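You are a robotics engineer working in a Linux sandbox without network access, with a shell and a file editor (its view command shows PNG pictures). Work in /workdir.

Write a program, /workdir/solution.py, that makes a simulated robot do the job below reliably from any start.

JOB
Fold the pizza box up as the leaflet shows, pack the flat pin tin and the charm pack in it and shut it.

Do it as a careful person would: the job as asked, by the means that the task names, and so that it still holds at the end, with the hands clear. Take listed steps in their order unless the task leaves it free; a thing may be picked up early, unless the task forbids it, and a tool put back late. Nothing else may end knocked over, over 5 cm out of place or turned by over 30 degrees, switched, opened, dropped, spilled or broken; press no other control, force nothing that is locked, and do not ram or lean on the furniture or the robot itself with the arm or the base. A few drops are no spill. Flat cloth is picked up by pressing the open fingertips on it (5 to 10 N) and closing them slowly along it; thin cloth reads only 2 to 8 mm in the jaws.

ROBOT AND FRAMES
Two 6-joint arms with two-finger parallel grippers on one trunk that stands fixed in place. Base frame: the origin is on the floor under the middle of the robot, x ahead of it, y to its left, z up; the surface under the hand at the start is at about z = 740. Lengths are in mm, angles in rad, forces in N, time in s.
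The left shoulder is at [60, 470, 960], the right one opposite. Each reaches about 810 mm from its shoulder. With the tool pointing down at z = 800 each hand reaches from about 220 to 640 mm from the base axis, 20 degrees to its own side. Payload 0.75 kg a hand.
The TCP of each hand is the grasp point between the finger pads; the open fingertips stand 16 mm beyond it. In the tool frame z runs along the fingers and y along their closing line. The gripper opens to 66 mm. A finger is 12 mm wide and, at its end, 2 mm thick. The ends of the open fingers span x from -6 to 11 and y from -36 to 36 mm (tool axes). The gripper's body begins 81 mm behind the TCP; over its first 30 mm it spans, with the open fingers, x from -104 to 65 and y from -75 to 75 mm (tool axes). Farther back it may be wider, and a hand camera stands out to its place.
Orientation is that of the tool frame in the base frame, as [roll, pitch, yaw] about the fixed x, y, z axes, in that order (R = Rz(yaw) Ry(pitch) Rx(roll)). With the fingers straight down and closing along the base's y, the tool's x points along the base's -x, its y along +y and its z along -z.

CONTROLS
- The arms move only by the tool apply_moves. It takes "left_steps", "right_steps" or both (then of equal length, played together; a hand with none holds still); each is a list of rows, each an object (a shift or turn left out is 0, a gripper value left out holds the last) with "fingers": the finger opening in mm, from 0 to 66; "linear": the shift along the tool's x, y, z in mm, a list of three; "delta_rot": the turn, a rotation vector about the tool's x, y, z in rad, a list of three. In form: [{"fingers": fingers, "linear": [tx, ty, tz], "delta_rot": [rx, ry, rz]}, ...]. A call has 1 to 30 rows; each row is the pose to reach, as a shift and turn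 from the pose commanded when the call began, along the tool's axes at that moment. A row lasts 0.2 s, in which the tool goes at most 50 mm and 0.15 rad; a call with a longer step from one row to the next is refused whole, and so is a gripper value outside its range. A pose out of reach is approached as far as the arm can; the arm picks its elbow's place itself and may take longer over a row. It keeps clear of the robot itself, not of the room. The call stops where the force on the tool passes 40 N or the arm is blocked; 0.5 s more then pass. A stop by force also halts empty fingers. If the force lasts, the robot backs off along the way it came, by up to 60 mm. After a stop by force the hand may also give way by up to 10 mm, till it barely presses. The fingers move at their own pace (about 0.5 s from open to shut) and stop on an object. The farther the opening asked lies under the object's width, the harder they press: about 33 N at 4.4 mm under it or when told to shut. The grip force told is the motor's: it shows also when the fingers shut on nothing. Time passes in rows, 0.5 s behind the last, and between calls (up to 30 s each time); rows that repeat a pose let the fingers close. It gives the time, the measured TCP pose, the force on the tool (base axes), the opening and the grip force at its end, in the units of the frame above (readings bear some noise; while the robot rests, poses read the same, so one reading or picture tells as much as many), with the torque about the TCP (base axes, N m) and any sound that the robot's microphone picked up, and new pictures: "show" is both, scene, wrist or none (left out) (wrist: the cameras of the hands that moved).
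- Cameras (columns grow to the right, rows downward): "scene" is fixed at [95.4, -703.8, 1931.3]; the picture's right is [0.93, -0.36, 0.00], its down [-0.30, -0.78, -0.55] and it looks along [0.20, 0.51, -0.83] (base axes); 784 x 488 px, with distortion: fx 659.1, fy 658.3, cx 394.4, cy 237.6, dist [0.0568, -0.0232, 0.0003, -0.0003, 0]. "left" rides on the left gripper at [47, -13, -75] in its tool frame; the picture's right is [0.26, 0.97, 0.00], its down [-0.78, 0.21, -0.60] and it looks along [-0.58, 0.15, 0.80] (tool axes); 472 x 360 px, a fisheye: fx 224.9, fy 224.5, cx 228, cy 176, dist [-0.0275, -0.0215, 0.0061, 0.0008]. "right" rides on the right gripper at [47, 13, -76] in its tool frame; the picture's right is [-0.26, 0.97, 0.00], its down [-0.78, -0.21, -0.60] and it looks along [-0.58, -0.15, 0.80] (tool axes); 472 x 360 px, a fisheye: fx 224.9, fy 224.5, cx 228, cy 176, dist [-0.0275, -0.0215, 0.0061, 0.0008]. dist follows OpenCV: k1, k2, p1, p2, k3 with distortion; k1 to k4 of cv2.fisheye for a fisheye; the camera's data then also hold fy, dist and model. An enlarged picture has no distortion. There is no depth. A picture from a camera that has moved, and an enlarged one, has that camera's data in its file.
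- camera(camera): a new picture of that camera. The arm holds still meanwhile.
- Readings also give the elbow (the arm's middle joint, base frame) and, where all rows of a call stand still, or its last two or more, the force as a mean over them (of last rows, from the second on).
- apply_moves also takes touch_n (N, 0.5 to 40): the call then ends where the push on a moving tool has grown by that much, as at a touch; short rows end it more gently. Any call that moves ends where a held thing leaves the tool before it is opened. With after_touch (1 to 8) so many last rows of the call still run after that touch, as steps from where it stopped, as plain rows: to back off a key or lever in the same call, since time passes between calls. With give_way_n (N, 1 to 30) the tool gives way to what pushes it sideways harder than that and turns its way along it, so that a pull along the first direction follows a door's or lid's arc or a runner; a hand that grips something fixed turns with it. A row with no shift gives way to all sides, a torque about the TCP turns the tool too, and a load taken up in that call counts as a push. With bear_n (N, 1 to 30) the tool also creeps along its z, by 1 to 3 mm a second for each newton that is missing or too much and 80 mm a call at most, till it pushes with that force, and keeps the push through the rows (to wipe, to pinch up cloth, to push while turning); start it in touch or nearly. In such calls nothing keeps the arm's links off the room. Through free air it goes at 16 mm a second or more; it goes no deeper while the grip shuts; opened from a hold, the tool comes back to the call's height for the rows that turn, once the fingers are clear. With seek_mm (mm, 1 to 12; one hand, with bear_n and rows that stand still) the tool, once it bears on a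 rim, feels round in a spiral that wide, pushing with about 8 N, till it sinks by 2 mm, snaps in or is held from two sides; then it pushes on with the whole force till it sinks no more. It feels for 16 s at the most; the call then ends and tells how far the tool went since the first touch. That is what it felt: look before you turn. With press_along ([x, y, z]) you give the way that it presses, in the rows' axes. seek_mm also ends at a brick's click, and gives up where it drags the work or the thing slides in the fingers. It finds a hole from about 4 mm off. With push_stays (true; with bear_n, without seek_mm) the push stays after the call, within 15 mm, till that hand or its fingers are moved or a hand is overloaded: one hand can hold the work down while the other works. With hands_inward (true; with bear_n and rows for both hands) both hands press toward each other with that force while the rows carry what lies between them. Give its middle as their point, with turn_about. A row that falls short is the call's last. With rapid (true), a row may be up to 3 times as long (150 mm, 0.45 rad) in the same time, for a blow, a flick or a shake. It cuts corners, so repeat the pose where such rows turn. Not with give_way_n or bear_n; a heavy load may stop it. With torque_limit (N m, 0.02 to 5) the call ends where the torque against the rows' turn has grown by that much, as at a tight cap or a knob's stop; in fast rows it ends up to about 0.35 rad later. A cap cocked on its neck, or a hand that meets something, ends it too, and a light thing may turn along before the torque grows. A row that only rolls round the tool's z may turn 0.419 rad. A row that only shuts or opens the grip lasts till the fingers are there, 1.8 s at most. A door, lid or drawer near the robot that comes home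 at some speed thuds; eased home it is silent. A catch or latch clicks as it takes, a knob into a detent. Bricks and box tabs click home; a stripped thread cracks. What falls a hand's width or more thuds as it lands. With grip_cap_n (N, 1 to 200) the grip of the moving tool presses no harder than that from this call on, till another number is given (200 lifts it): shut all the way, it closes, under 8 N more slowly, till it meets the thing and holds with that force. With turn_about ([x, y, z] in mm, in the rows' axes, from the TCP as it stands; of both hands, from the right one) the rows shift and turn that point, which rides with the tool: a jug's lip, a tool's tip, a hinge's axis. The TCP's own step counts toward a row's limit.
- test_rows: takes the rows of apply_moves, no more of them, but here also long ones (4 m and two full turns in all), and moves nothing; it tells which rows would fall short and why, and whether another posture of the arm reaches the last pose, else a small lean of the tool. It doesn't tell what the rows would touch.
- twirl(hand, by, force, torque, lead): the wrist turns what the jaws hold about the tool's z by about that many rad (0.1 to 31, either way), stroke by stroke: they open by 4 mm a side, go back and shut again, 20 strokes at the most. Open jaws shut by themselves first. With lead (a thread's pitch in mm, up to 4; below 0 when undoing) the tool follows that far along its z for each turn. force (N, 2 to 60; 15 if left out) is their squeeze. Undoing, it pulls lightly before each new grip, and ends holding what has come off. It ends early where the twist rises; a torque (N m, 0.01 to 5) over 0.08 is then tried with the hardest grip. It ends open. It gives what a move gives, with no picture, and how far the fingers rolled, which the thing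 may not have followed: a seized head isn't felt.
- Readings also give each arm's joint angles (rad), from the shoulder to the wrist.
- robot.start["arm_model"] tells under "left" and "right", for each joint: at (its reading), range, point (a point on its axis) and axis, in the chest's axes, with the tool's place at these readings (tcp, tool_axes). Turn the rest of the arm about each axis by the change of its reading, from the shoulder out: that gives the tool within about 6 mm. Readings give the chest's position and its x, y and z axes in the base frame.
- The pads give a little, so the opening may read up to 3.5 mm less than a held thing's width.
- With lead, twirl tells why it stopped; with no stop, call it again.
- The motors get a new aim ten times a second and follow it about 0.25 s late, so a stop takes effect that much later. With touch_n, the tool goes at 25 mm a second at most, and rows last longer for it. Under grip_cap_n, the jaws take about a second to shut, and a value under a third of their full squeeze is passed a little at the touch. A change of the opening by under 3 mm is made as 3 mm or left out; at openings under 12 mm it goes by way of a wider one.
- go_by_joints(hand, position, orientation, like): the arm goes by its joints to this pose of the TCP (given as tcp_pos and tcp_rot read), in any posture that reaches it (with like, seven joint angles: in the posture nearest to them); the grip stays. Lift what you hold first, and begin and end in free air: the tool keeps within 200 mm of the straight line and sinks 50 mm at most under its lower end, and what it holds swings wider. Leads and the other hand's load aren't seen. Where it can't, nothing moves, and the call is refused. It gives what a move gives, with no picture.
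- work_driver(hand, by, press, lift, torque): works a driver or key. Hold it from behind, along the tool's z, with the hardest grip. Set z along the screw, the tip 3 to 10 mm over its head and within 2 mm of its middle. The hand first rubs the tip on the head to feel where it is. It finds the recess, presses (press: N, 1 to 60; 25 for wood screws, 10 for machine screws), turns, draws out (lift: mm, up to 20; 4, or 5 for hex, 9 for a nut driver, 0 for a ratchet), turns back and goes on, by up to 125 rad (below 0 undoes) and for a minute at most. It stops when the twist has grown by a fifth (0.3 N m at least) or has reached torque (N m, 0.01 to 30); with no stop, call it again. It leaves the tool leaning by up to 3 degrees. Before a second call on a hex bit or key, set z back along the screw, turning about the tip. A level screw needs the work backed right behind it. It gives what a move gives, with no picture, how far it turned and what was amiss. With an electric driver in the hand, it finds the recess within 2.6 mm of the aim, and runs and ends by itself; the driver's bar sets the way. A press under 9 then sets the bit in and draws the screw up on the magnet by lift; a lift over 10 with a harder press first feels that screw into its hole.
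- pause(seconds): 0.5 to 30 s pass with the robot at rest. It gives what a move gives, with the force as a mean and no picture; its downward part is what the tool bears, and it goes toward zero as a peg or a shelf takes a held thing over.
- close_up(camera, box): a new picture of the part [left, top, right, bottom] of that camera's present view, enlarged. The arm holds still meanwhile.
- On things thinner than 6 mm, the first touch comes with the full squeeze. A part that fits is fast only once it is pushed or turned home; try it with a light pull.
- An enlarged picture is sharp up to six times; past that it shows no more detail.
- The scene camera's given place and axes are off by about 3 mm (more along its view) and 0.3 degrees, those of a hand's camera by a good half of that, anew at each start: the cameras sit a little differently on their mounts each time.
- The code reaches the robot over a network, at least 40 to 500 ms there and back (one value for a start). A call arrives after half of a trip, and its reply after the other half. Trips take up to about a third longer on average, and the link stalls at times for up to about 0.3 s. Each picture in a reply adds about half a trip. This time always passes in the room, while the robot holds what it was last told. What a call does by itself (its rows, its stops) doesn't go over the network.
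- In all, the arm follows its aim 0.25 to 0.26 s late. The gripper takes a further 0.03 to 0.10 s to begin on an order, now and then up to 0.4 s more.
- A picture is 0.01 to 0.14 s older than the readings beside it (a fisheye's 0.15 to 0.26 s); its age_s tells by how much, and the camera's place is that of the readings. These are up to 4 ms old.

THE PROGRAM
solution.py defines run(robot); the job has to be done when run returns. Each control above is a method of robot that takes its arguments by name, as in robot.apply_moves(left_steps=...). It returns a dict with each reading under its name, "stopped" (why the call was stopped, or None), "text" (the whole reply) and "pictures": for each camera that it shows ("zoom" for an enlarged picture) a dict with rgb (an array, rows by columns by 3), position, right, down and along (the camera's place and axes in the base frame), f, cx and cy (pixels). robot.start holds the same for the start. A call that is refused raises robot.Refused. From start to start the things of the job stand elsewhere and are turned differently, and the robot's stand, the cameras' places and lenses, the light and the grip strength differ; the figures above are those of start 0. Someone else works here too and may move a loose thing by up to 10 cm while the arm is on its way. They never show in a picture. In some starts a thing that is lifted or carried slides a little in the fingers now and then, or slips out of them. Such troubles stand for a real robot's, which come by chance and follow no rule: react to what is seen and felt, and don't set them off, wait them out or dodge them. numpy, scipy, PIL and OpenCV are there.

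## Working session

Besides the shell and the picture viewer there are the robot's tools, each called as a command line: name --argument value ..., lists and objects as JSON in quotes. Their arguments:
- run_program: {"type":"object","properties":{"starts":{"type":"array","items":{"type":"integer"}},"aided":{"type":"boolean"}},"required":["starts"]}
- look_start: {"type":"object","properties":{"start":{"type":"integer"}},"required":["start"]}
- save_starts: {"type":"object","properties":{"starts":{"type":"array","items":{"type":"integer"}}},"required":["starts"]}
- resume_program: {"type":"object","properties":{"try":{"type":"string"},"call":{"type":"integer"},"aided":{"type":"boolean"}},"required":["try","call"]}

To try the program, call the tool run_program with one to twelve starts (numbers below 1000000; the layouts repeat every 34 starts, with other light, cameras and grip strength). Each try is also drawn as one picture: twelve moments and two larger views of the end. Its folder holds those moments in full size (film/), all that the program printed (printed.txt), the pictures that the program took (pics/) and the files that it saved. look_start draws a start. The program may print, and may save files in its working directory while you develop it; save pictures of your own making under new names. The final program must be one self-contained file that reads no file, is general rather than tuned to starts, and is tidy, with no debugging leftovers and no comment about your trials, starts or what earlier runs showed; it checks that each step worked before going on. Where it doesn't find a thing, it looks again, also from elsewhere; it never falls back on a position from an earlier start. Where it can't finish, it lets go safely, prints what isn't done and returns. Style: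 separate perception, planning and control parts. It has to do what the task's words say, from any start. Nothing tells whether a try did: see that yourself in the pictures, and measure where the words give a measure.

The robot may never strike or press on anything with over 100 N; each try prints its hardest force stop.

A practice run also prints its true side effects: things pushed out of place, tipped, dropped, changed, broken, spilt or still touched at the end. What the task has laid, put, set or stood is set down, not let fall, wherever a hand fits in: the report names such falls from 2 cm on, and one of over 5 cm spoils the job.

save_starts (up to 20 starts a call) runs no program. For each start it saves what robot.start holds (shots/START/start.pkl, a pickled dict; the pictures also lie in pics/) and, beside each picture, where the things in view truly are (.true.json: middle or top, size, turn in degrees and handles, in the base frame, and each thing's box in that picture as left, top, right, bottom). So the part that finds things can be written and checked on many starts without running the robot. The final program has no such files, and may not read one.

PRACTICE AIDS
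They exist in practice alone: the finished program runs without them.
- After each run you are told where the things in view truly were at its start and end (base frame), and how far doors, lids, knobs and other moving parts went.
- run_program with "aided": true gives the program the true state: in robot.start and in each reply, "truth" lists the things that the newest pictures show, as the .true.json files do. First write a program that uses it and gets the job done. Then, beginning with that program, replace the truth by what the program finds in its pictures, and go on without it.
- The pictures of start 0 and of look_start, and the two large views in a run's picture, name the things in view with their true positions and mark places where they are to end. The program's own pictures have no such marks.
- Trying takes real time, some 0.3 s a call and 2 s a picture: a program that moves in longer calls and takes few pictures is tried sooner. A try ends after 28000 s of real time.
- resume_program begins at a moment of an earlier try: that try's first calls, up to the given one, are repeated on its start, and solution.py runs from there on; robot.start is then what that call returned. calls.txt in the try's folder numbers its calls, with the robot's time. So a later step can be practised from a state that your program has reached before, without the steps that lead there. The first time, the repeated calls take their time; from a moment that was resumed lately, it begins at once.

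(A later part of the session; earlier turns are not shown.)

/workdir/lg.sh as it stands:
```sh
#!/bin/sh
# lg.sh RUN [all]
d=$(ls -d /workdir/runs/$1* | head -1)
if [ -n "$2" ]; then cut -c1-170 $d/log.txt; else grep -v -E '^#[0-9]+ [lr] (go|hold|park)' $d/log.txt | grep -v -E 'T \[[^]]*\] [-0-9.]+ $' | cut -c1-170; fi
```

resume_program --try "073_start22" --call 125 --aided true

```text
start 22: the program ran to its end; ended at 481 s after 97 calls; force stops 0; side effects: none; picture: runs/076_start22/film.png
truly, at the start (base frame, mm): pizza box middle [440.0, -40.0, 741.0], turned -180.0 degrees; flat pin tin middle [493.0, 300.0, 756.0], turned -125.0 degrees; pizza box inside top [440.0, -42.0, 743.0], turned -180.0 degrees; charm pack middle [574.0, 252.0, 756.0], turned -116.0 degrees; pizza box inner wall middle [440.0, 136.0, 741.0], turned to 0.0 degrees (shut 90.0, open 0.0); notions board middle [533.0, 276.0, 744.0], turned -121.0 degrees; pizza box wall top middle [440.0, 109.0, 741.0], turned to -0.0 degrees (shut 90.0, open 0.0); pizza box right side middle [324.0, -40.0, 741.0], turned to 0.0 degrees (shut 90.0, open 0.0); pizza box right back ear middle [324.0, -161.0, 741.0], turned to 0.0 degrees (shut 90.0, open 0.0); pizza box front wall middle [440.0, 81.0, 741.0], turned to -0.0 degrees (shut 90.0, open 0.0); pizza box back wall middle [440.0, -162.0, 741.0], turned to -0.0 degrees (shut 90.0, open 0.0); pizza box right front ear middle [324.0, 82.0, 741.0], turned to -0.0 degrees (shut 90.0, open 0.0); pizza box left front ear middle [556.0, 82.0, 741.0], turned to -0.0 degrees (shut 90.0, open 0.0); pizza box right lid wing middle [334.0, -281.0, 741.0], turned to 0.0 degrees (shut 90.0, open 0.0); pizza box lid middle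 [440.0, -278.0, 741.0], turned to 0.0 degrees (shut 90.0, open 0.0); pizza box left side middle [556.0, -40.0, 741.0], turned to 0.0 degrees (shut 90.0, open 0.0)
truly, at the end (base frame, mm): pizza box middle [413.0, -100.0, 741.0], turned 179.0 degrees; flat pin tin middle [493.0, 300.0, 756.0], turned -125.0 degrees; pizza box inside top [413.0, -101.0, 743.0], turned 179.0 degrees; charm pack middle [574.0, 252.0, 756.0], turned -116.0 degrees; pizza box lid middle [410.0, -337.0, 742.0], turned to -1.0 degrees (shut 90.0, open 0.0); pizza box right lid wing middle [304.0, -339.0, 742.0], turned to 1.3 degrees (shut 90.0, open 0.0); pizza box wall top middle [415.0, 29.0, 782.0], turned to 40.9 degrees (shut 90.0, open 0.0); pizza box lid flap middle [409.0, -448.0, 742.0], turned to 0.6 degrees (shut 90.0, open 0.0); pizza box inner wall middle [415.0, 8.0, 798.0], turned to 59.3 degrees (shut 90.0, open 0.0); pizza box left lid wing middle [516.0, -342.0, 742.0], turned to 1.3 degrees (shut 90.0, open 0.0); pizza box front wall middle [415.0, 13.0, 760.0], turned to 49.4 degrees (shut 90.0, open 0.0); pizza box back wall middle [412.0, -221.0, 742.0], turned to 0.8 degrees (shut 90.0, open 0.0); pizza box right back ear middle [346.0, -194.0, 768.0], turned to 85.4 degrees (shut 90.0, open 0.0); pizza box right front ear middle [350.0, -4.0, 768.0], turned to 86.5 degrees (shut 90.0, open 0.0); pizza box left front ear middle [478.0, -6.0, 768.0], turned to 87.5 degrees (shut 90.0, open 0.0); pizza box left back ear middle [478.0, -195.0, 768.0], turned to 87.2 degrees (shut 90.0, open 0.0)
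truly, parts that move: pizza box inner wall turns from 90 (shut) to 0 (open) degrees: 0 at the start, 0 to 100.6 on the way, 59.3 at the end; pizza box wall top turns from 90 (shut) to 0 (open) degrees: -0 at the start, -0 to 74.9 on the way, 40.9 at the end; pizza box right side turns from 90 (shut) to 0 (open) degrees: 0 at the start, 0 to 92.1 on the way, 85.6 at the end; pizza box right back ear turns from 90 (shut) to 0 (open) degrees: 0 at the start, 0 to 85.5 on the way, 85.4 at the end; pizza box front wall turns from 90 (shut) to 0 (open) degrees: -0 at the start, -0 to 89 on the way, 49.4 at the end; pizza box back wall turns from 90 (shut) to 0 (open) degrees: -0 at the start, -0.1 to 1 on the way, 0.8 at the end; pizza box right front ear turns from 90 (shut) to 0 (open) degrees: -0 at the start, -0 to 116.4 on the way, 86.5 at the end; pizza box left front ear turns from 90 (shut) to 0 (open) degrees: -0 at the start, -0 to 121.5 on the way, 87.5 at the end
fold the front wall and latch it: the strip did not roll over
fold the front wall and latch it: the strip did not roll over
fold the front wall and latch it: the strip did not roll over
fold the front wall and latch it: the strip did not roll over
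) > 80 and self.fold('wall top') > 70, roll)
    ~~~~~~~~~~~~^^^^^^^^^^^^^^^^^^^^^^^^^^^^^^^^^^^^^^^^^^^^^^^^^^^^^^^^^^^^^^^^^^^^^^^^^^^^^^^^^^^^^^^^^^^^^^^^^^^^^^^^^^^^^^^
  File "solution.py", line 1079, in achieve
    raise Unfinished(what)
<run_path>.Unfinished: fold the front wall and latch it
```

```bash
cd /workdir && ./lg.sh 076 | head -70; cat runs/076*/printed.txt | head -5
```

```text
===== fold_front
#126 r release [ -0. -67.  93.] err [0.1 1.  1.5] F [-2. -2. -7.] o 19.6
  #128 T [ 410.9 -104.1] -2.2 side-=76.5 side+=78.9 front ear-=86.5 front ear+=89.3 back ear-=85.5 back ear+=87.1
#136 r tip_base [-97. -55.  26.] err [1.3 1.  0. ] F [4. 2. 3.] o 2.2
#137 r tip_base [-97. -54.  34.] err [1.8 0.4 0.4] F [4. 2. 4.] o 2.1
#138 r tip_base [-97. -54. 104.] err [1.4 1.  2.1] F [-2. -0. -8.] o 36.1
#139 l release [ 35. 134.  93.] err [ 0.3 -0.4  1.1] F [-1.  0. -8.] o 40.0
  #141 T [ 410.1 -104.4] -2.5 side-=84.0 front wall=7.9
#150 l sweep [92. 60. 39.] err [-2.9 -4.1  1.8] F [ 23. -16.  -8.] o 66.0
#151 l sweep [111.  60. 103.] err [-0.3 -1.2  2.6] F [-1.  1. -7.] o 66.0
  #153 T [ 409.7 -102.5] -1.8 side+=86.3
#158 l roll_over [-10.  92.  94.] err [1.2 1.9 0.6] F [-9. 12.  2.] o 11.8
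  !#159 stopped in row 20 (left hand): the held thing left the tool; the comma | stopped in row 20 (left hand): the held thing left the tool; the commanded pose is now th
#160 l roll_over [-10.  89.  29.] err [ 0.8 -1.1  2.4] F [-11.  17.   2.] o 12.2
#161 l recover [-10.  89.  29.] err [ 0.2 -2.1  2.6] F [-7. 11.  3.] o 21.0
#163 r recover [ -0. -68.   3.] err [5.1 1.6 0.2] F [-7. -4.  3.] o 27.9
  #168 T [ 409.5 -103.1] -1.7 side-=85.6 side+=83.4 front wall=49.5 wall top=44.4 inner wall=51.9
#177 l roll_over [-10.  58.  46.] err [1.2 3.6 2.4] F [-10.  13.  11.] o 50.2
#178 l roll_over [-10.  89.  29.] err [  1.4 -10.3  17.8] F [-8. 12. 11.] o 40.4
#179 l recover [-10.  89.  29.] err [ 1.9 -8.7 17.6] F [-8.  9. 11.] o 48.4
#181 r recover [  0. -67.   3.] err [3.  3.2 0.5] F [-6. -2.  4.] o 27.4
  #186 T [ 410.1 -102.2] -1.4 side+=86.3 inner wall=55.6
#195 l roll_over [-10.  59.  45.] err [2.9 3.7 3.9] F [-8. 12. 11.] o 49.0
#196 l roll_over [-10.  89.  29.] err [ 3.2 -9.6 17.2] F [-3.  4. 11.] o 39.1
#197 l recover [-10.  89.  29.] err [ 3.4 -8.5 17.1] F [-11.  15.  10.] o 47.2
#199 r recover [ -0. -67.   3.] err [3.  3.  0.6] F [-3. -1.  4.] o 28.6
  #204 T [ 411.6 -101.1] -1.1 front ear+=87.6 wall top=42.5 inner wall=58.2
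#213 l roll_over [-10.  60.  44.] err [3.  4.3 4.5] F [-10.  14.  11.] o 48.1
#214 l roll_over [-10.  89.  29.] err [ 2.9 -9.5 17.6] F [-7. 12. 11.] o 39.1
#215 l recover [-10.  89.  29.] err [ 3.2 -8.  17.2] F [-9. 16. 10.] o 47.2
#217 r recover [ -0. -67.   3.] err [2.8 3.3 0.5] F [-6. -3.  5.] o 28.3
  #222 T [ 413.3 -100.1] -0.7 wall top=40.9
Traceback (most recent call last):
  File "solution.py", line 1295, in run
    log('=====',name); getattr(job,name)(); keep(job,name)
                       ~~~~~~~~~~~~~~~~~^^
  File "solution.py", line 1154, in fold_front
    self.achieve('fold the front wall and latch it', lambda: self.fold('front wall') > 80 and self.fold('wall top') > 70, roll)
    ~~~~~~~~~~~~^^^^^^^^^^^^^^^^^^^^^^^^^^^^^^^^^^^^^^^^^^^^^^^^^^^^^^^^^^^^^^^^^^^^^^^^^^^^^^^^^^^^^^^^^^^^^^^^^^^^^^^^^^^^^^^
  File "solution.py", line 1079, in achieve
    raise Unfinished(what)
<run_path>.Unfinished: fold the front wall and latch it

fold the front wall and latch it: the strip did not roll over
fold the front wall and latch it: the strip did not roll over
fold the front wall and latch it: the strip did not roll over
fold the front wall and latch it: the strip did not roll over
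) > 80 and self.fold('wall top') > 70, roll)
```

```bash
cd /workdir && ls && wc -l src/*.py dev/aid.py dev/dbg.py && cat mk.sh mx.sh lg.sh && cat src/a_geom.py
```

```text
__pycache__
cam.py
dev
lg.sh
m0.png
mk.sh
model0.py
mont.py
mx.sh
old
pics
runs
shots
solution.py
src
st.py
start0
  162 src/a_geom.py
  314 src/b_see.py
  198 src/c_ctl.py
  518 src/d_plan.py
   45 dev/aid.py
   58 dev/dbg.py
 1295 total
#!/bin/sh
# mk.sh FIRST LAST [RUN STATE]
cd /workdir; S=""; if [ -n "$3" ]; then python3 st.py $3 $4; S=dev/state.py; fi
cat src/a_geom.py src/b_see.py src/c_ctl.py src/d_plan.py dev/dbg.py $S dev/aid.py > solution.py; echo "FIRST,LAST='$1','$2'" >> solution.py; python3 -m py_compile solution.py
#!/bin/sh
# mx.sh RUN STATE FILE
cd /workdir; python3 st.py $1 $2; cat src/a_geom.py src/b_see.py src/c_ctl.py src/d_plan.py dev/dbg.py dev/state.py dev/aid.py $3 > solution.py; python3 -m py_compile solution.py
#!/bin/sh
# lg.sh RUN [all]
d=$(ls -d /workdir/runs/$1* | head -1)
if [ -n "$2" ]; then cut -c1-170 $d/log.txt; else grep -v -E '^#[0-9]+ [lr] (go|hold|park)' $d/log.txt | grep -v -E 'T \[[^]]*\] [-0-9.]+ $' | cut -c1-170; fi
"""Folds a pizza box from its flat blank, packs two things in it and shuts it.

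The file has four parts: models (the arms and the box), perception, control and planning.
Lengths are in mm and forces in N; angles are in rad unless their name or use says degrees.
"""
import re

import cv2
import numpy as np
from scipy.ndimage import gaussian_filter1d
from scipy.spatial.transform import Rotation

X, Y, Z = np.eye(3)
TABLE = 740.0
FINGER_END = 15.6
rad, deg, norm = np.radians, np.degrees, np.linalg.norm


# ======================================================================== models

def vec(*values):
    return np.array(values, float)


def unit(v):
    return np.asarray(v, float) / norm(v)


def turn(v):
    """The rotation matrix of a rotation vector."""
    return Rotation.from_rotvec(v).as_matrix()


def rotvec(R):
    return Rotation.from_matrix(R).as_rotvec()


def rot_y(a):
    c, s = np.cos(a), np.sin(a)
    return np.array([[c, 0, s], [0, 1, 0], [-s, 0, c]])


def rot_z(a):
    c, s = np.cos(a), np.sin(a)
    return np.array([[c, -s, 0], [s, c, 0], [0, 0, 1]])


def frame(z, y):
    """The tool orientation with the fingers along z and closing as nearly along y as may be."""
    z = unit(z)
    y = unit(y - z * np.dot(y, z))
    return np.c_[np.cross(y, z), y, z]


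def wrap(a):
    return (a + np.pi) % (2 * np.pi) - np.pi


class Chain:
    """The kinematics of one arm: waist, shoulder, elbow, forearm roll, wrist pitch, wrist roll."""
    LOW = vec(-3.05, -1.81, .035, -3.05, -1.83, -3.05)
    HIGH = vec(3.05, 1.22, 3.1, 3.05, 2.199, 3.05)
    UPPER, FORE, HAND = vec(59.55, 0, 300), 300., 199.8

    def __init__(self, name):
        left = name == 'left'
        self.shoulder = vec(60, 470 if left else -470, 960)
        self.mirror = vec(-1, 1, 1, -1, 1, -1) if left else np.ones(6)

    def forward(self, q):
        """The TCP, the tool's axes, and each joint's axis and a point on it."""
        R1 = rot_z(q[0])
        R2 = R1 @ rot_y(q[1])
        R3 = R2 @ rot_y(q[2])
        R4 = R3 @ rot_z(q[3])
        R5 = R4 @ rot_y(q[4])
        elbow = self.shoulder + R2 @ self.UPPER
        wrist = elbow + R3[:, 2] * self.FORE
        axes = np.array([Z, R1[:, 1], R2[:, 1], R3[:, 2], R4[:, 1], R5[:, 2]])
        points = np.array([self.shoulder, self.shoulder, elbow, wrist, wrist, wrist])
        return wrist + R5[:, 2] * self.HAND, R5 @ rot_z(q[5]), axes, points

    def inverse(self, p, R, near=None):
        w = p - R[:, 2] * self.HAND - self.shoulder
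        upper, offset = norm(self.UPPER), np.arctan2(self.UPPER[0], self.UPPER[2])
        bend = np.arccos(np.clip((w @ w - upper ** 2 - self.FORE ** 2) / (2 * upper * self.FORE), -1, 1))
        lean = np.arctan2(np.hypot(w[0], w[1]), w[2]) - np.arctan2(self.FORE * np.sin(bend),
                                                                   upper + self.FORE * np.cos(bend))
        arm = vec(np.arctan2(w[1], w[0]), lean - offset, bend + offset)
        M = (rot_z(arm[0]) @ rot_y(lean + bend)).T @ R
        a, b, c = np.arctan2(M[1, 2], M[0, 2]), np.arccos(np.clip(M[2, 2], -1, 1)), np.arctan2(M[2, 1], -M[2, 0])
        both = np.r_[arm, a, b, c], np.r_[arm, wrap(a + np.pi), -b, wrap(c + np.pi)]
        return both[0] if near is None else min(both, key=lambda q: np.abs(q - near).sum())

    def levers(self, q, point, direction):
        """The lever (m) about each joint of a force on a point that is given in the tool frame."""
        p, R, axes, points = self.forward(q)
        return np.einsum('ij,ij->i', np.cross(p + R @ point - points, direction), axes) / 1000

    def weight_levers(self, q):
        return self.levers(q, vec(10, 0, -110), -Z)


def mirrored(half):
    return half + [(-x, y) for x, y in half[::-1]]


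class Box:
    """The blank as a tree of stiff panels. Its frame lies under the middle of the base, y toward the front wall."""
    THICK = 3.
    # name: parent, a point of the crease, the direction away from it, the outline (clockwise; * for each side)
    PANELS = {
        'base': (None, None, None, mirrored([(91.5, 96.5), (91.5, -96.5)])),
        'side*': ('base', (91.5, 0), (1, 0), [(91.5, 93.5), (141, 93.5), (141, -93.5), (91.5, -93.5)]),
        'front ear*': ('side*', (0, 93.5), (0, 1), [(95, 153.7), (129.3, 153.7), (139, 133.6), (139, 93.5), (95, 93.5)]),
        'back ear*': ('side*', (0, -93.5), (0, -1),
                      [(95, -93.5), (139, -93.5), (139, -130.7), (128, -149.8), (95, -149.8)]),
        'front wall': ('base', (0, 96.5), (0, 1), mirrored([(93.4, 145.5), (93.4, 96.5)])),
        'wall top': ('front wall', (0, 145.5), (0, 1), mirrored([(88.9, 152.5), (88.9, 145.5)])),
        'inner wall': ('wall top', (0, 152.5), (0, 1), mirrored([(86.3, 200.1), (88.6, 152.5)])),
        'back wall': ('base', (0, -96.5), (0, -1), mirrored([(92, -96.5), (92, -146)])),
        'lid': ('back wall', (0, -146), (0, -1), mirrored([(87.3, -146), (87.3, -328.7)])),
        'wing*': ('lid', (87.3, 0), (1, 0), [(87.3, -152.7), (95.3, -152.7), (108.5, -164.2), (119, -180.7),
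                                             (128, -198.8), (128, -307), (87.3, -322.5)]),
        'flap': ('lid', (0, -328.7), (0, -1), mirrored([(81.6, -328.7), (70.4, -369.2)])),
    }

    def __init__(self):
        self.parent, self.pivot, self.out, self.outline = {}, {}, {}, {}
        for key, (parent, pivot, out, outline) in self.PANELS.items():
            for s in (-1, 1) if '*' in key else (1,):
                mark = '+' if s > 0 else '-'
                name = key.replace('*', mark)
                self.outline[name] = (np.array(outline) * (s, 1))[::s]
                if parent:
                    self.parent[name] = parent.replace('*', mark)
                    self.pivot[name] = vec(s * pivot[0], pivot[1], self.THICK / 2)
                    self.out[name] = vec(s * out[0], out[1], 0)
        self.names = list(self.outline)

    def poses(self, folds):
        """For each panel (R, t), which take its points from the flat blank to where these folds (degrees) put them."""
        poses = {'base': (np.eye(3), np.zeros(3))}
        for name, parent in self.parent.items():
            R, t = poses[parent]
            fold = turn(np.cross(self.out[name], Z) * rad(folds.get(name, 0.)))
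            poses[name] = R @ fold, t + R @ (self.pivot[name] - fold @ self.pivot[name])
        return poses

    def place(self, panel, point, folds):
        """Where a point of the flat blank comes to lie, and how its panel is turned."""
        R, t = self.poses(folds)[panel]
        return R @ point + t, R

    def carries(self, name, panel):
        """Whether the crease of the first panel moves the second."""
        while panel != 'base' and panel != name:
            panel = self.parent[panel]
        return panel == name


BOX = Box()
```

```bash
cd /workdir && cat src/b_see.py
```

```text
# ======================================================================== perception

class View:
    """A picture with its lens, its log brightness and a mask that leaves out the dark arms."""

    def __init__(self, picture):
        self.data = picture
        self.rgb = np.asarray(picture['rgb'])
        self.position = np.array(picture['position'], float)
        self.axes = np.c_[picture['right'], picture['down'], picture['along']].astype(float)
        rgb = self.rgb.astype(np.float32)
        self.light = np.log(rgb + 10) @ np.float32([.25, .35, .4])
        dark = (cv2.GaussianBlur(rgb[..., 0], (0, 0), 1) < 70).astype(np.uint8)
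        dark = cv2.morphologyEx(dark, cv2.MORPH_OPEN, np.ones((5, 5), np.uint8))
        self.clear = (1 - cv2.dilate(dark, np.ones((9, 9), np.uint8))).astype(np.float32)

    def pixels(self, d):
        """Where points that are given in the camera's axes show in the picture."""
        c, (x, y, z) = self.data, np.moveaxis(d, -1, 0)
        k = c.get('dist')
        if c.get('model') == 'fisheye':
            r = np.maximum(np.hypot(x, y), 1e-9)
            a = np.arctan2(r, z)
            s = a * np.polyval([k[3], k[2], k[1], k[0], 1], np.minimum(a * a, 2.5)) / r
            u, v = x * s, y * s
        else:
            u, v = x / np.maximum(z, 1), y / np.maximum(z, 1)
            if c.get('model') == 'radial':
                r2 = np.minimum(u * u + v * v, 1)
                s = np.polyval([k[4], k[1], k[0], 1], r2)
                u, v = (u * s + 2 * k[2] * u * v + k[3] * (r2 + 2 * u * u),
                        v * s + 2 * k[3] * u * v + k[2] * (r2 + 2 * v * v))
        return np.stack([c['cx'] + c['f'] * u, c['cy'] + c.get('fy', c['f']) * v], -1)

    def project(self, points, pose=None):
        position, axes = pose or (self.position, self.axes)
        return self.pixels((points - position) @ axes)


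def sample(image, uv):
    uv = np.asarray(uv, np.float32)
    return cv2.remap(image, uv[..., 0], uv[..., 1], cv2.INTER_LINEAR, borderValue=0)


def peaks(score, offsets):
    """The place and height of the highest point in each row of scores; no height where it lies at an end."""
    k = score[:, 1:-1].argmax(1) + 1
    before, top, after = (score[np.arange(len(score)), k + i] for i in (-1, 0, 1))
    shift = np.clip((after - before) / (2 * np.maximum(2 * top - before - after, 1e-9)), -1, 1)
    return offsets[k] + shift * (offsets[1] - offsets[0]), top * (top >= before) * (top >= after)


class Marks:
    """Points along the box's rims, creases and slots. Each has two borders, a and b, and a direction."""
    RIMS = {
        'side*': [[(141, 92), (141, -92)]],
        'front ear*': [[(97, 153.7), (129.3, 153.7), (139, 133.6), (139, 96)]],
        'back ear*': [[(139, -96), (139, -130.7), (128, -149.8), (104, -149.8)]],
        'inner wall': [[(0, 200.1), (31, 200.1)], [(35, 202.7), (65, 202.7)], [(69, 200.1), (86.3, 200.1), (88.3, 157)]],
        'wing*': [[(100, -156.8), (108.5, -164.2), (119, -180.7), (128, -198.8), (128, -307), (89, -321.9)]],
        'flap': [[(81, -331), (70.4, -369.2), (0, -369.2)]],
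    }
    LINES = [
        ('base', (91.5, 88), (91.5, -90), 4), ('base', (0, -96.5), (88, -96.5), 4), ('base', (0, 97), (28, 97), 4),
        ('base', (34, 90.3), (67.5, 90.3), 4.3), ('back wall', (0, -146), (85, -146), 4),
        ('lid', (87.3, -156), (87.3, -320), 4), ('lid', (0, -328.7), (78, -328.7), 4),
        ('side*', (98, 94), (137, 94), 4), ('side*', (98, -94), (137, -94), 4),
        ('front wall', (94.2, 100), (94.2, 143), 1.6), ('back wall', (93.5, -100), (93.5, -143), 3),
    ]

    def __init__(self, step=5.):
        rows = []
        for s in (1, -1):
            def add(panel, p, q, width):
                p, q = vec(*p, BOX.THICK), vec(*q, BOX.THICK)
                along, count = unit(q - p), max(1, round(norm(q - p) / step))
                across = np.cross(Z, along)
                for i in range(count):
                    m = p + (q - p) * (i + .5) / count
                    a, b = (m - across * width / 2, m + across * width / 2) if width else (m, m - Z * BOX.THICK)
                    index = BOX.names.index(panel.replace('*', '+' if s > 0 else '-'))
                    rows.append((np.array([a, b, along, across]) * (s, 1, 1), index, not width))
            for panel, lines in self.RIMS.items():
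                for line in lines:
                    for p, q in zip(line, line[1:]):
                        add(panel, p, q, 0)
            for line in self.LINES:
                add(*line)
        self.flat, self.panel, self.rim = (np.array(c) for c in zip(*rows))

    def place(self, angles):
        """Both borders and the directions along and across, for these folds, in the box's frame."""
        poses = BOX.poses(angles)
        R, t = (np.array([poses[n][i] for n in BOX.names])[self.panel] for i in (0, 1))
        a, b, along, across = np.einsum('nij,nkj->kni', R, self.flat)
        return a + t, b + t, along, across


MARKS = Marks()


class Fit:
    """Finds the place of a camera in the box's frame from the box's lines in its picture.

    A change of the camera's place is a shift and a turn about the camera: six numbers.
    """

    def __init__(self, view, pose, covariance, angles):
        self.view, self.pose, self.angles = view, pose, angles
        self.start, self.prior = pose, np.linalg.inv(covariance)
        self.quality, self.count, self.information = 0., 0, np.zeros((6, 6))

    def change(self):
        return np.r_[self.pose[0] - self.start[0], rotvec(self.pose[1] @ self.start[1].T)]

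    def move(self, step):
        self.pose = self.pose[0] + step[:3], turn(step[3:]) @ self.pose[1]

    def measure(self, span):
        """For each mark: how well it fits at each offset across its line, and its offset for each change."""
        view, (a, b, along, across) = self.view, MARKS.place(self.angles)
        uv = view.project(a, self.pose)
        tangent = view.project(a + along, self.pose) - uv
        scale = norm(tangent, axis=1)
        normal = tangent[:, ::-1] * (1, -1) / scale[:, None]

        def offset(points):
            return ((view.project(points, self.pose) - uv) * normal).sum(1)
        normal *= np.sign(offset(a + across))[:, None]
        width = np.maximum(offset(b), 0)
        offsets = np.arange(-span - 8, span + 8.1, .5)
        light, clear = 0, (((a - self.pose[0]) @ self.pose[1][:, 2] > 20) & (scale > .25))[:, None]
        for k in range(-2, 3):
            grid = (uv + tangent * k)[:, None] + normal[:, None] * offsets[:, None]
            light, clear = light + sample(view.light, grid) / 5, clear * sample(view.clear, grid)
        slope = 2 * gaussian_filter1d(light, 1.6, axis=1, order=1)
        slope = np.tanh((slope - gaussian_filter1d(slope, 8, axis=1)) / .04) * clear
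        apart = np.where(MARKS.rim & (width == 0), 0, np.clip(width, 2, 8))
        rows, columns = np.mgrid[:len(a), 16:len(offsets) - 16]
        first, second = (sample(np.float32(slope), np.dstack([columns + (width + k * apart)[:, None], rows]))
                         for k in (-1, 1))
        score = np.where(apart[:, None] > 0, .7 * (second - first), first) * np.minimum(scale, 1)[:, None]
        gradient = np.stack([offset(a + e * .1) * 10 for e in (X, Y, Z)], 1)
        jacobian = -np.c_[gradient, np.cross(a - self.pose[0], gradient)]
        seen = clear[:, len(offsets) // 2] > .5 if span < 5 else np.abs(score).max(1) > 0
        return offsets[16:-16], score[seen], jacobian[seen]

    def search(self, span, rng):
        """Draws changes, keeps the best and draws again round them."""
        offsets, score, J = self.measure(span)
        if len(J) < 20:
            return
        score, rows, done = np.maximum(score, 0) ** 1.5, np.arange(len(J)), self.change()
        mean, spread = np.zeros(6), np.linalg.inv(self.prior + J.T @ J / len(J) * 12 / span ** 2)
        for i in range(10):
            draws = mean + rng.standard_normal((600 if i else 5000, 6)) @ np.linalg.cholesky(spread).T
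            draws[0] = mean
            blur = np.sqrt(np.mean(np.einsum('ij,jk,ik->i', J, spread, J)))
            soft = gaussian_filter1d(score, np.clip(blur / 2, .5, 4), axis=1)
            soft[:, [0, -1]] = 0
            where = np.clip(np.rint((draws @ J.T + span) * 2), 0, len(offsets) - 1).astype(int)
            merit = soft[rows, where].sum(1) - .2 * np.einsum('ij,jk,ik->i', draws + done, self.prior, draws + done)
            best = draws[np.argsort(-merit)[:25]]
            mean = best.mean(0) if i else best[0]
            spread = .8 * (best - mean).T @ (best - mean) / len(best) + .2 * spread
        self.move(mean)

    def refine(self):
        offsets, score, J = self.measure(3)
        if len(J) < 20:
            return
        miss, height = peaks(score, offsets)
        weight = .25 * height * (height > .08) / (1 + (miss / .8) ** 2)
        self.information = J.T @ (J * weight[:, None])
        self.move(np.linalg.solve(self.information + self.prior, J.T @ (weight * miss) - self.prior @ self.change()))
        self.count, self.quality = len(J), np.mean((height > .08) & (np.abs(miss) < 1))

    def run(self, spans):
        rng = np.random.default_rng(0)
        for span in spans:
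            self.search(span, rng)
        for _ in range(6):
            self.refine()
        return self


class World:
    """A Kalman filter for the box's place and for how each hand truly stands against its readings.

    An arm's numbers: six joint offsets, three for bending under weight, a shift and a tilt of its foot, and a shift
    and a turn of its camera on the mount. The box's numbers: x, y and its turn about z.
    """
    ARM_SPREAD = np.r_[rad([1, .6, .6, 2.7, 2.3, 3.8, .5, 1.5, 3]), 7, 5, 5, rad([.3, .3]), 1.6, 1.6, 1.7, rad([.17] * 3)]
    PICTURE_SPREAD = np.r_[.4, .4, .4, rad([.1, .1, .1])]
    MOUNTS = {'right': (vec(48, 12.5, -75.8), np.array([[-.256, .9667, 0], [-.7757, -.2054, -.5967], [-.5768, -.1528, .8025]]).T),
              'left': (vec(48, -12.5, -75.8), np.array([[.256, .9667, 0], [-.7757, .2054, -.5967], [-.5768, .1528, .8025]]).T)}
    PARTS = {'left': slice(0, 20), 'right': slice(20, 40), 'box': slice(40, 43)}

    def __init__(self):
        self.chains = {name: Chain(name) for name in self.MOUNTS}
        self.x = np.zeros(43)
        self.P = np.diag(np.r_[self.ARM_SPREAD, self.ARM_SPREAD, 100, 100, 1] ** 2)
        self.folds = dict.fromkeys(BOX.parent, 0.)
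        for name, chain in self.chains.items():
            self.x[self.PARTS[name].start + 6] = rad(.4)
            for y in (0, chain.shoulder[1] / 2):
                q = chain.inverse(vec(400, y, 800), frame(-Z, Y))
                H = self.slopes(lambda x: self.tool(name, q, x))[:3]
                self.update(H, np.eye(3) / 7 ** 2, chain.forward(q)[0] - self.tool(name, q)[0])

    def update(self, H, information, miss):
        gain = self.P @ H.T @ np.linalg.solve(information @ H @ self.P @ H.T + np.eye(len(H)), information)
        self.x = self.x + gain @ miss
        self.P = self.P - gain @ H @ self.P
        self.P = (self.P + self.P.T) / 2

    def slopes(self, pose_of):
        """How a pose shifts and turns with each number of the filter."""
        p, R = pose_of(self.x)
        moved = [pose_of(self.x + e) for e in np.eye(len(self.x)) * 1e-5]
        return np.array([np.r_[a - p, rotvec(A @ R.T)] for a, A in moved]).T / 1e-5

    def joint_errors(self, name, q, e):
        levers = self.chains[name].weight_levers(q)
        return e[:6] + vec(0, e[6], e[7], 0, e[8], 0) * levers

    def tool(self, name, q, x=None):
        """The true pose of a tool at these joint readings."""
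        e, chain = (self.x if x is None else x)[self.PARTS[name]], self.chains[name]
        p, R = chain.forward(q + self.joint_errors(name, q, e))[:2]
        tilt = turn(np.r_[e[12:14], 0])
        return chain.shoulder + e[9:12] + tilt @ (p - chain.shoulder), tilt @ R

    def readings(self, name, p, R, near=None):
        """The joint readings at which a tool truly has this pose."""
        e, chain = self.x[self.PARTS[name]], self.chains[name]
        tilt = turn(np.r_[e[12:14], 0])
        q = chain.inverse(chain.shoulder + (p - chain.shoulder - e[9:12]) @ tilt, tilt.T @ R, near)
        return q - self.joint_errors(name, q, e)

    def box(self, x=None):
        e = (self.x if x is None else x)[self.PARTS['box']]
        return vec(e[0], e[1], TABLE), rot_z(e[2])

    def camera(self, name, q, x=None):
        """The true pose of a hand's camera."""
        e, (p, R) = (self.x if x is None else x)[self.PARTS[name]], self.tool(name, q, x)
        place, axes = self.MOUNTS[name]
        return p + R @ (place + e[14:17]), R @ turn(e[17:20]) @ axes

    def into_box(self, p, R, x=None):
        o, B = self.box(x)
        return (p - o) @ B, B.T @ R

    def camera_in_box(self, name, q, x=None):
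        return self.into_box(*self.camera(name, q, x), x)

    def set_box(self, place, spread):
        part = self.PARTS['box']
        self.x[part], self.P[part], self.P[:, part] = place, 0, 0
        self.loosen_box(*spread)

    def loosen_box(self, shift, degrees):
        part = self.PARTS['box']
        self.P[part, part] += np.diag([shift, shift, rad(degrees)]) ** 2

    def feel(self, name, q, point, height):
        """Learns from a point of the tool that rests at a known height."""
        def place(x=None):
            p, R = self.tool(name, q, x)
            return p + R @ point, R
        miss = height - place()[0][2:]
        if abs(miss[0]) < 4:
            self.update(self.slopes(place)[2:3], np.eye(1) / .25 ** 2, miss)

    def see_fingers(self, name, view, opening):
        """Finds the camera's shift on its mount from the outlines of the open fingers."""
        far = 1 if name == 'left' else -1
        lines = [(s, a, b) for s in (1, -1) for a, b in (((2.5, 0, 15.6), (7.5, 0, 15.6)), ((10.5, 4.25, 11), (14.9, 12.7, -10)))]
        lines.append((far, (-.9, 0, 10), (-9.5, 0, -30)))
        points = np.array([np.linspace(a, b, 8) * (1, s, 1) + Y * s * opening / 2 for s, a, b in lines])
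        along = np.repeat([unit(p[-1] - p[0]) for p in points], 8, 0)
        points, (place, axes), shift = points.reshape(-1, 3), self.MOUNTS[name], np.zeros(3)
        grey = view.rgb.astype(np.float32).mean(2)
        for span, tolerance in ((9, 4), (7, 1.5), (4, .5), (2.5, .5)):
            uv = view.project(points, (place + shift, axes))
            normal = (view.project(points + along * .1, (place + shift, axes)) - uv)[:, ::-1] * (1, -1)
            normal /= norm(normal, axis=1)[:, None]
            offsets = np.arange(-span, span + .1, .25)
            profile = sample(grey, uv[:, None] + normal[:, None] * offsets[:, None])
            miss, height = peaks(np.abs(gaussian_filter1d(profile, 3, axis=1, order=1)), offsets)
            J = np.stack([((view.project(points, (place + shift + e * .1, axes)) - uv) * normal).sum(1) * 10
                          for e in (X, Y, Z)], 1)
            weight = (height > 2) / (1 + (miss / tolerance) ** 2)
            shift += np.linalg.solve(J.T @ (J * weight[:, None]) + np.eye(3) * .1, J.T @ (weight * miss) - shift * .1)
        if weight.mean() > .6:
            H = np.eye(len(self.x))[self.PARTS[name]][14:17]
            self.update(H, np.eye(3) / .5 ** 2, shift - H @ self.x)
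        return weight.mean() > .6

    def see_box(self, name, q, view, spans=(12, 4), least=.55):
        """Fits the box to a hand's picture and, if it fits, learns from it. Gives the fit."""
        H = self.slopes(lambda x: self.camera_in_box(name, q, x))
        noise = np.diag(self.PICTURE_SPREAD ** 2)
        covariance = H @ self.P @ H.T + noise
        fit = Fit(view, self.camera_in_box(name, q), covariance * 1.5, self.folds).run(spans)
        fit.good = fit.quality > least and fit.count > 60
        if fit.good:
            own = fit.information + np.eye(6) * 1e-6
            change = np.linalg.solve(own, (own + fit.prior) @ fit.change())
            self.update(H, np.linalg.inv(np.linalg.inv(own) + noise), change)
        return fit
```

```bash
cd /workdir && cat src/c_ctl.py
```

```text
# ======================================================================== control

class Stopped(Exception):
    """A manoeuvre did not go as planned; it may be tried again."""


class Step:
    """A place in the box's frame for the working point of a hand to go to. What is left out stays as it is.

    R: the tool's axes; push: the force to exert; point: the working point in the tool frame; pace: mm for each row.
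    """

    def __init__(self, at=None, R=None, push=None, fingers=None, point=None, pace=40., wait=0):
        self.at, self.R, self.push, self.fingers, self.point = at, R, push, fingers, point
        self.pace, self.wait = pace, wait

    def moved(self, shift, pace=40.):
        return Step(self.at + shift, self.R, None, self.fingers, self.point, pace)


class Arm:
    """Leads a point of one hand along true places, and aims past them by what sag, friction and a push take away."""
    SAG = vec(0, -2.3, -.1, 0, .3, 0), vec(0, 57.8, 21.9, 108, 55, -148)
    FRICTION = vec(2.7, 5, 6.1, 2.7, 5, 3.8), vec(.2, .585, .5, .23, .1, .06)
    STIFFNESS = vec(250, 260, 500, 55, 100, 30)

    def __init__(self, name, world, reply):
        self.name, self.world, self.chain = name, world, world.chains[name]
        self.toward = Y if name == 'left' else -Y
        self.point, self.push, self.fingers = vec(5, 0, FINGER_END), np.zeros(3), 66.
        self.way, self.trim = np.zeros(6), np.zeros((2, 6))
        self.read(reply)
        self.command, self.goal = self.reading, self.q

    def read(self, reply):
        name = self.name
        if name + '_tcp_pos' in reply:
            self.reading = vec(*reply[name + '_tcp_pos']), Rotation.from_euler('xyz', reply[name + '_tcp_rot']).as_matrix()
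            self.q = self.chain.inverse(*self.reading, np.delete(reply[name + '_joint angles'], 2) * self.chain.mirror)
            self.opening = reply[name + '_opening']

    def pose(self, q=None):
        """The true place of the working point and the tool's true axes."""
        p, R = self.world.into_box(*self.world.tool(self.name, self.q if q is None else q))
        return p + R @ self.point, R

    def aim(self):
        return self.pose(self.goal)

    def miss(self):
        return self.pose()[0] - self.aim()[0]

    def joints(self, p, R, near):
        o, B = self.world.box()
        return self.world.readings(self.name, o + B @ p, B @ R, near)

    def levers(self, q, point, push):
        return self.chain.levers(q, point, self.world.box()[1] @ push)

    def band(self, q, point, push):
        """The middle and the half width of the band in which each joint comes to rest off its command."""
        bend = self.SAG[1] * self.chain.weight_levers(q) - 1000 * self.levers(q, point, push) / self.STIFFNESS
        return (self.SAG[0] + bend) / 1000, (self.FRICTION[0] + self.FRICTION[1] * np.abs(bend)) / 1000

    def reaches(self, steps):
        """Whether the arm gets through these steps with room to spare in all joints, and is never nearly stretched."""
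        now, q = (*self.aim(), self.point, np.zeros(3)), self.goal
        for step in steps:
            at, R, point, push = now = [old if new is None else new
                                        for old, new in zip(now, (step.at, step.R, step.point, step.push))]
            q = self.joints(at - R @ point, R, q)
            middle, half = self.band(q, point, push)
            if q[2] < .73 or (q - middle - half < Chain.LOW + .05).any() or (q - middle + half > Chain.HIGH - .02).any():
                return False
        return True

    def shares(self):
        return np.array([1 + self.way, 1 - self.way]) / 2

    def rows(self, steps):
        """The commanded poses and openings for these steps, one for each row."""
        rows, last = [], self.command
        for step in steps:
            self.point = self.point if step.point is None else step.point
            (p0, R0), f0 = self.aim(), self.push
            p1, R1, f1 = (old if new is None else np.asarray(new, float)
                          for old, new in ((p0, step.at), (R0, step.R), (f0, step.push)))
            self.fingers = self.fingers if step.fingers is None else step.fingers
            swing = rotvec(R0.T @ R1)
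            count = int(max(norm(p1 - p0) / step.pace, norm(swing) / min(.13, step.pace / 150), norm(f1 - f0) / 4)) + 1
            for share in np.arange(1, count + 1) / count:
                R = R0 @ turn(swing * share)
                q = self.joints(p0 + (p1 - p0) * share - R @ self.point, R, self.goal)
                self.way = np.clip(self.way + (q - self.goal) / .002, -1, 1)
                self.goal, self.push = q, f0 + (f1 - f0) * share
                middle, half = self.band(q, self.point, self.push)
                p, R = self.chain.forward(q - middle + self.way * half - (self.shares() * self.trim).sum(0))[:2]
                rest = rotvec(last[1].T @ R)
                parts = int(max(norm(p - last[0]) / 48, norm(rest) / .145)) + 1
                rows += [(last[0] + (p - last[0]) * k / parts, last[1] @ turn(rest * k / parts), self.fingers)
                         for k in range(1, parts + 1)]
                last = p, R
            rows += [(*last, self.fingers)] * step.wait
        return rows

    def relative(self, rows):
        p0, R0 = self.command
        return [dict(linear=((p - p0) @ R0).tolist(), delta_rot=rotvec(R0.T @ R).tolist(), fingers=float(f)) for p, R, f in rows]

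    def halted(self, for_good):
        """After a stop the robot commands the pose that it has, with an allowance for sag."""
        self.command = self.chain.forward(self.q - .73 * self.band(self.q, self.point, np.zeros(3))[0])[:2]
        if for_good:
            self.goal, self.push = self.q, np.zeros(3)

    def learn(self):
        """Notes, after a free move, by how much each joint missed on its present way."""
        self.trim = np.clip(self.trim + .4 * self.shares() * (self.q - self.goal), -.006, .006)


class Rig:
    """The robot: plays steps with one hand or both and takes pictures."""
    MOST_ROWS = 30

    def __init__(self, robot, world):
        self.robot, self.world, self.clicks = robot, world, 0
        self.arms = [Arm(name, world, robot.start) for name in ('left', 'right')]
        self.last = self.arms[0]

    def call(self, control, **arguments):
        try:
            reply = getattr(self.robot, control)(**arguments)
        except self.robot.Refused as refusal:
            raise Stopped(f'a call was refused: {refusal}')
        self.clicks += reply['text'].partition('heard:')[2].count('click')
        for arm in self.arms:
            arm.read(reply)
        return reply

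    def play(self, plans, carrying=False, **options):
        """Plays each arm's steps, all at once. Card that slides out from between the jaws is no reason to stop."""
        rows, self.last = {arm: arm.rows(steps) for arm, steps in plans.items()}, next(iter(plans))
        while any(rows.values()):
            length = max(map(len, rows.values()))
            rows = {arm: r + r[-1:] * (length - len(r)) for arm, r in rows.items()}
            done = min(length, self.MOST_ROWS)
            reply = self.call('apply_moves', **{arm.name + '_steps': arm.relative(r[:done]) for arm, r in rows.items()}, **options)
            trouble = reply['stopped'] or ('out of reach' in reply['text'] and 'a pose was out of reach')
            if trouble:
                rows = {arm: rows.get(arm, [(*arm.command, arm.fingers)] * length) for arm in self.arms}
                slid = re.search(r'row (\d+).*held thing left', trouble)
                for arm in self.arms:
                    arm.halted(for_good=carrying or not slid)
                if carrying or not slid:
                    raise Stopped(trouble)
                done = min(int(slid[1]), done) - 1
            else:
                for arm, r in rows.items():
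                    arm.command = r[done - 1][:2]
            rows = {arm: r[done:] for arm, r in rows.items()}

    def move(self, arm, *steps, **options):
        self.play({arm: steps}, **options)

    def go(self, arm, step, over=100.):
        """Takes a hand to a step's place in free air: up, across at that height or higher, and down."""
        arm.point = vec(5, 0, FINGER_END)
        at, steps = arm.aim()[0], []
        if arm.push.any():
            steps += [Step(push=np.zeros(3)), Step(at + 15 * Z, pace=8)]
        if at[2] < over:
            steps.append(Step(at + max(over - at[2], 15) * Z, pace=25))
        if step.at[2] < over:
            steps.append(step.moved((over - step.at[2]) * Z))
        self.move(arm, *steps, step.moved(0, 25 if step.at[2] < over else 40))
        arm.learn()

    def insist(self, arm, most):
        """Pushes harder, up to that force, till the hand has got to its aim."""
        along = unit(arm.push)
        give = 1000 * (arm.levers(arm.q, arm.point, along) ** 2 / arm.STIFFNESS).sum()
        while -arm.miss() @ along > .8 and norm(arm.push) < most - .01:
            force = norm(arm.push) + max(2, -arm.miss() @ along / give)
            self.move(arm, Step(push=along * min(force, most), wait=1))

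    def sync(self, arm, lift=15.):
        """Makes the commanded pose known exactly, by going to one in the free air just above the present pose."""
        p, R = arm.reading[0] + lift * Z, arm.reading[1]
        self.call('go_by_joints', hand=arm.name, position=p.tolist(), like=np.insert(arm.q * arm.chain.mirror, 2, 0).tolist(),
                  orientation=Rotation.from_matrix(R).as_euler('xyz').tolist())
        arm.command, arm.goal, arm.push = (p, R), arm.q, np.zeros(3)
        middle, half = arm.band(arm.q, arm.point, arm.push)
        arm.way = np.clip((arm.chain.inverse(p, R, arm.q) - arm.q + middle) / half, -1, 1)

    def picture(self, name):
        return View(self.call('camera', camera=name)['pictures'][name])
```

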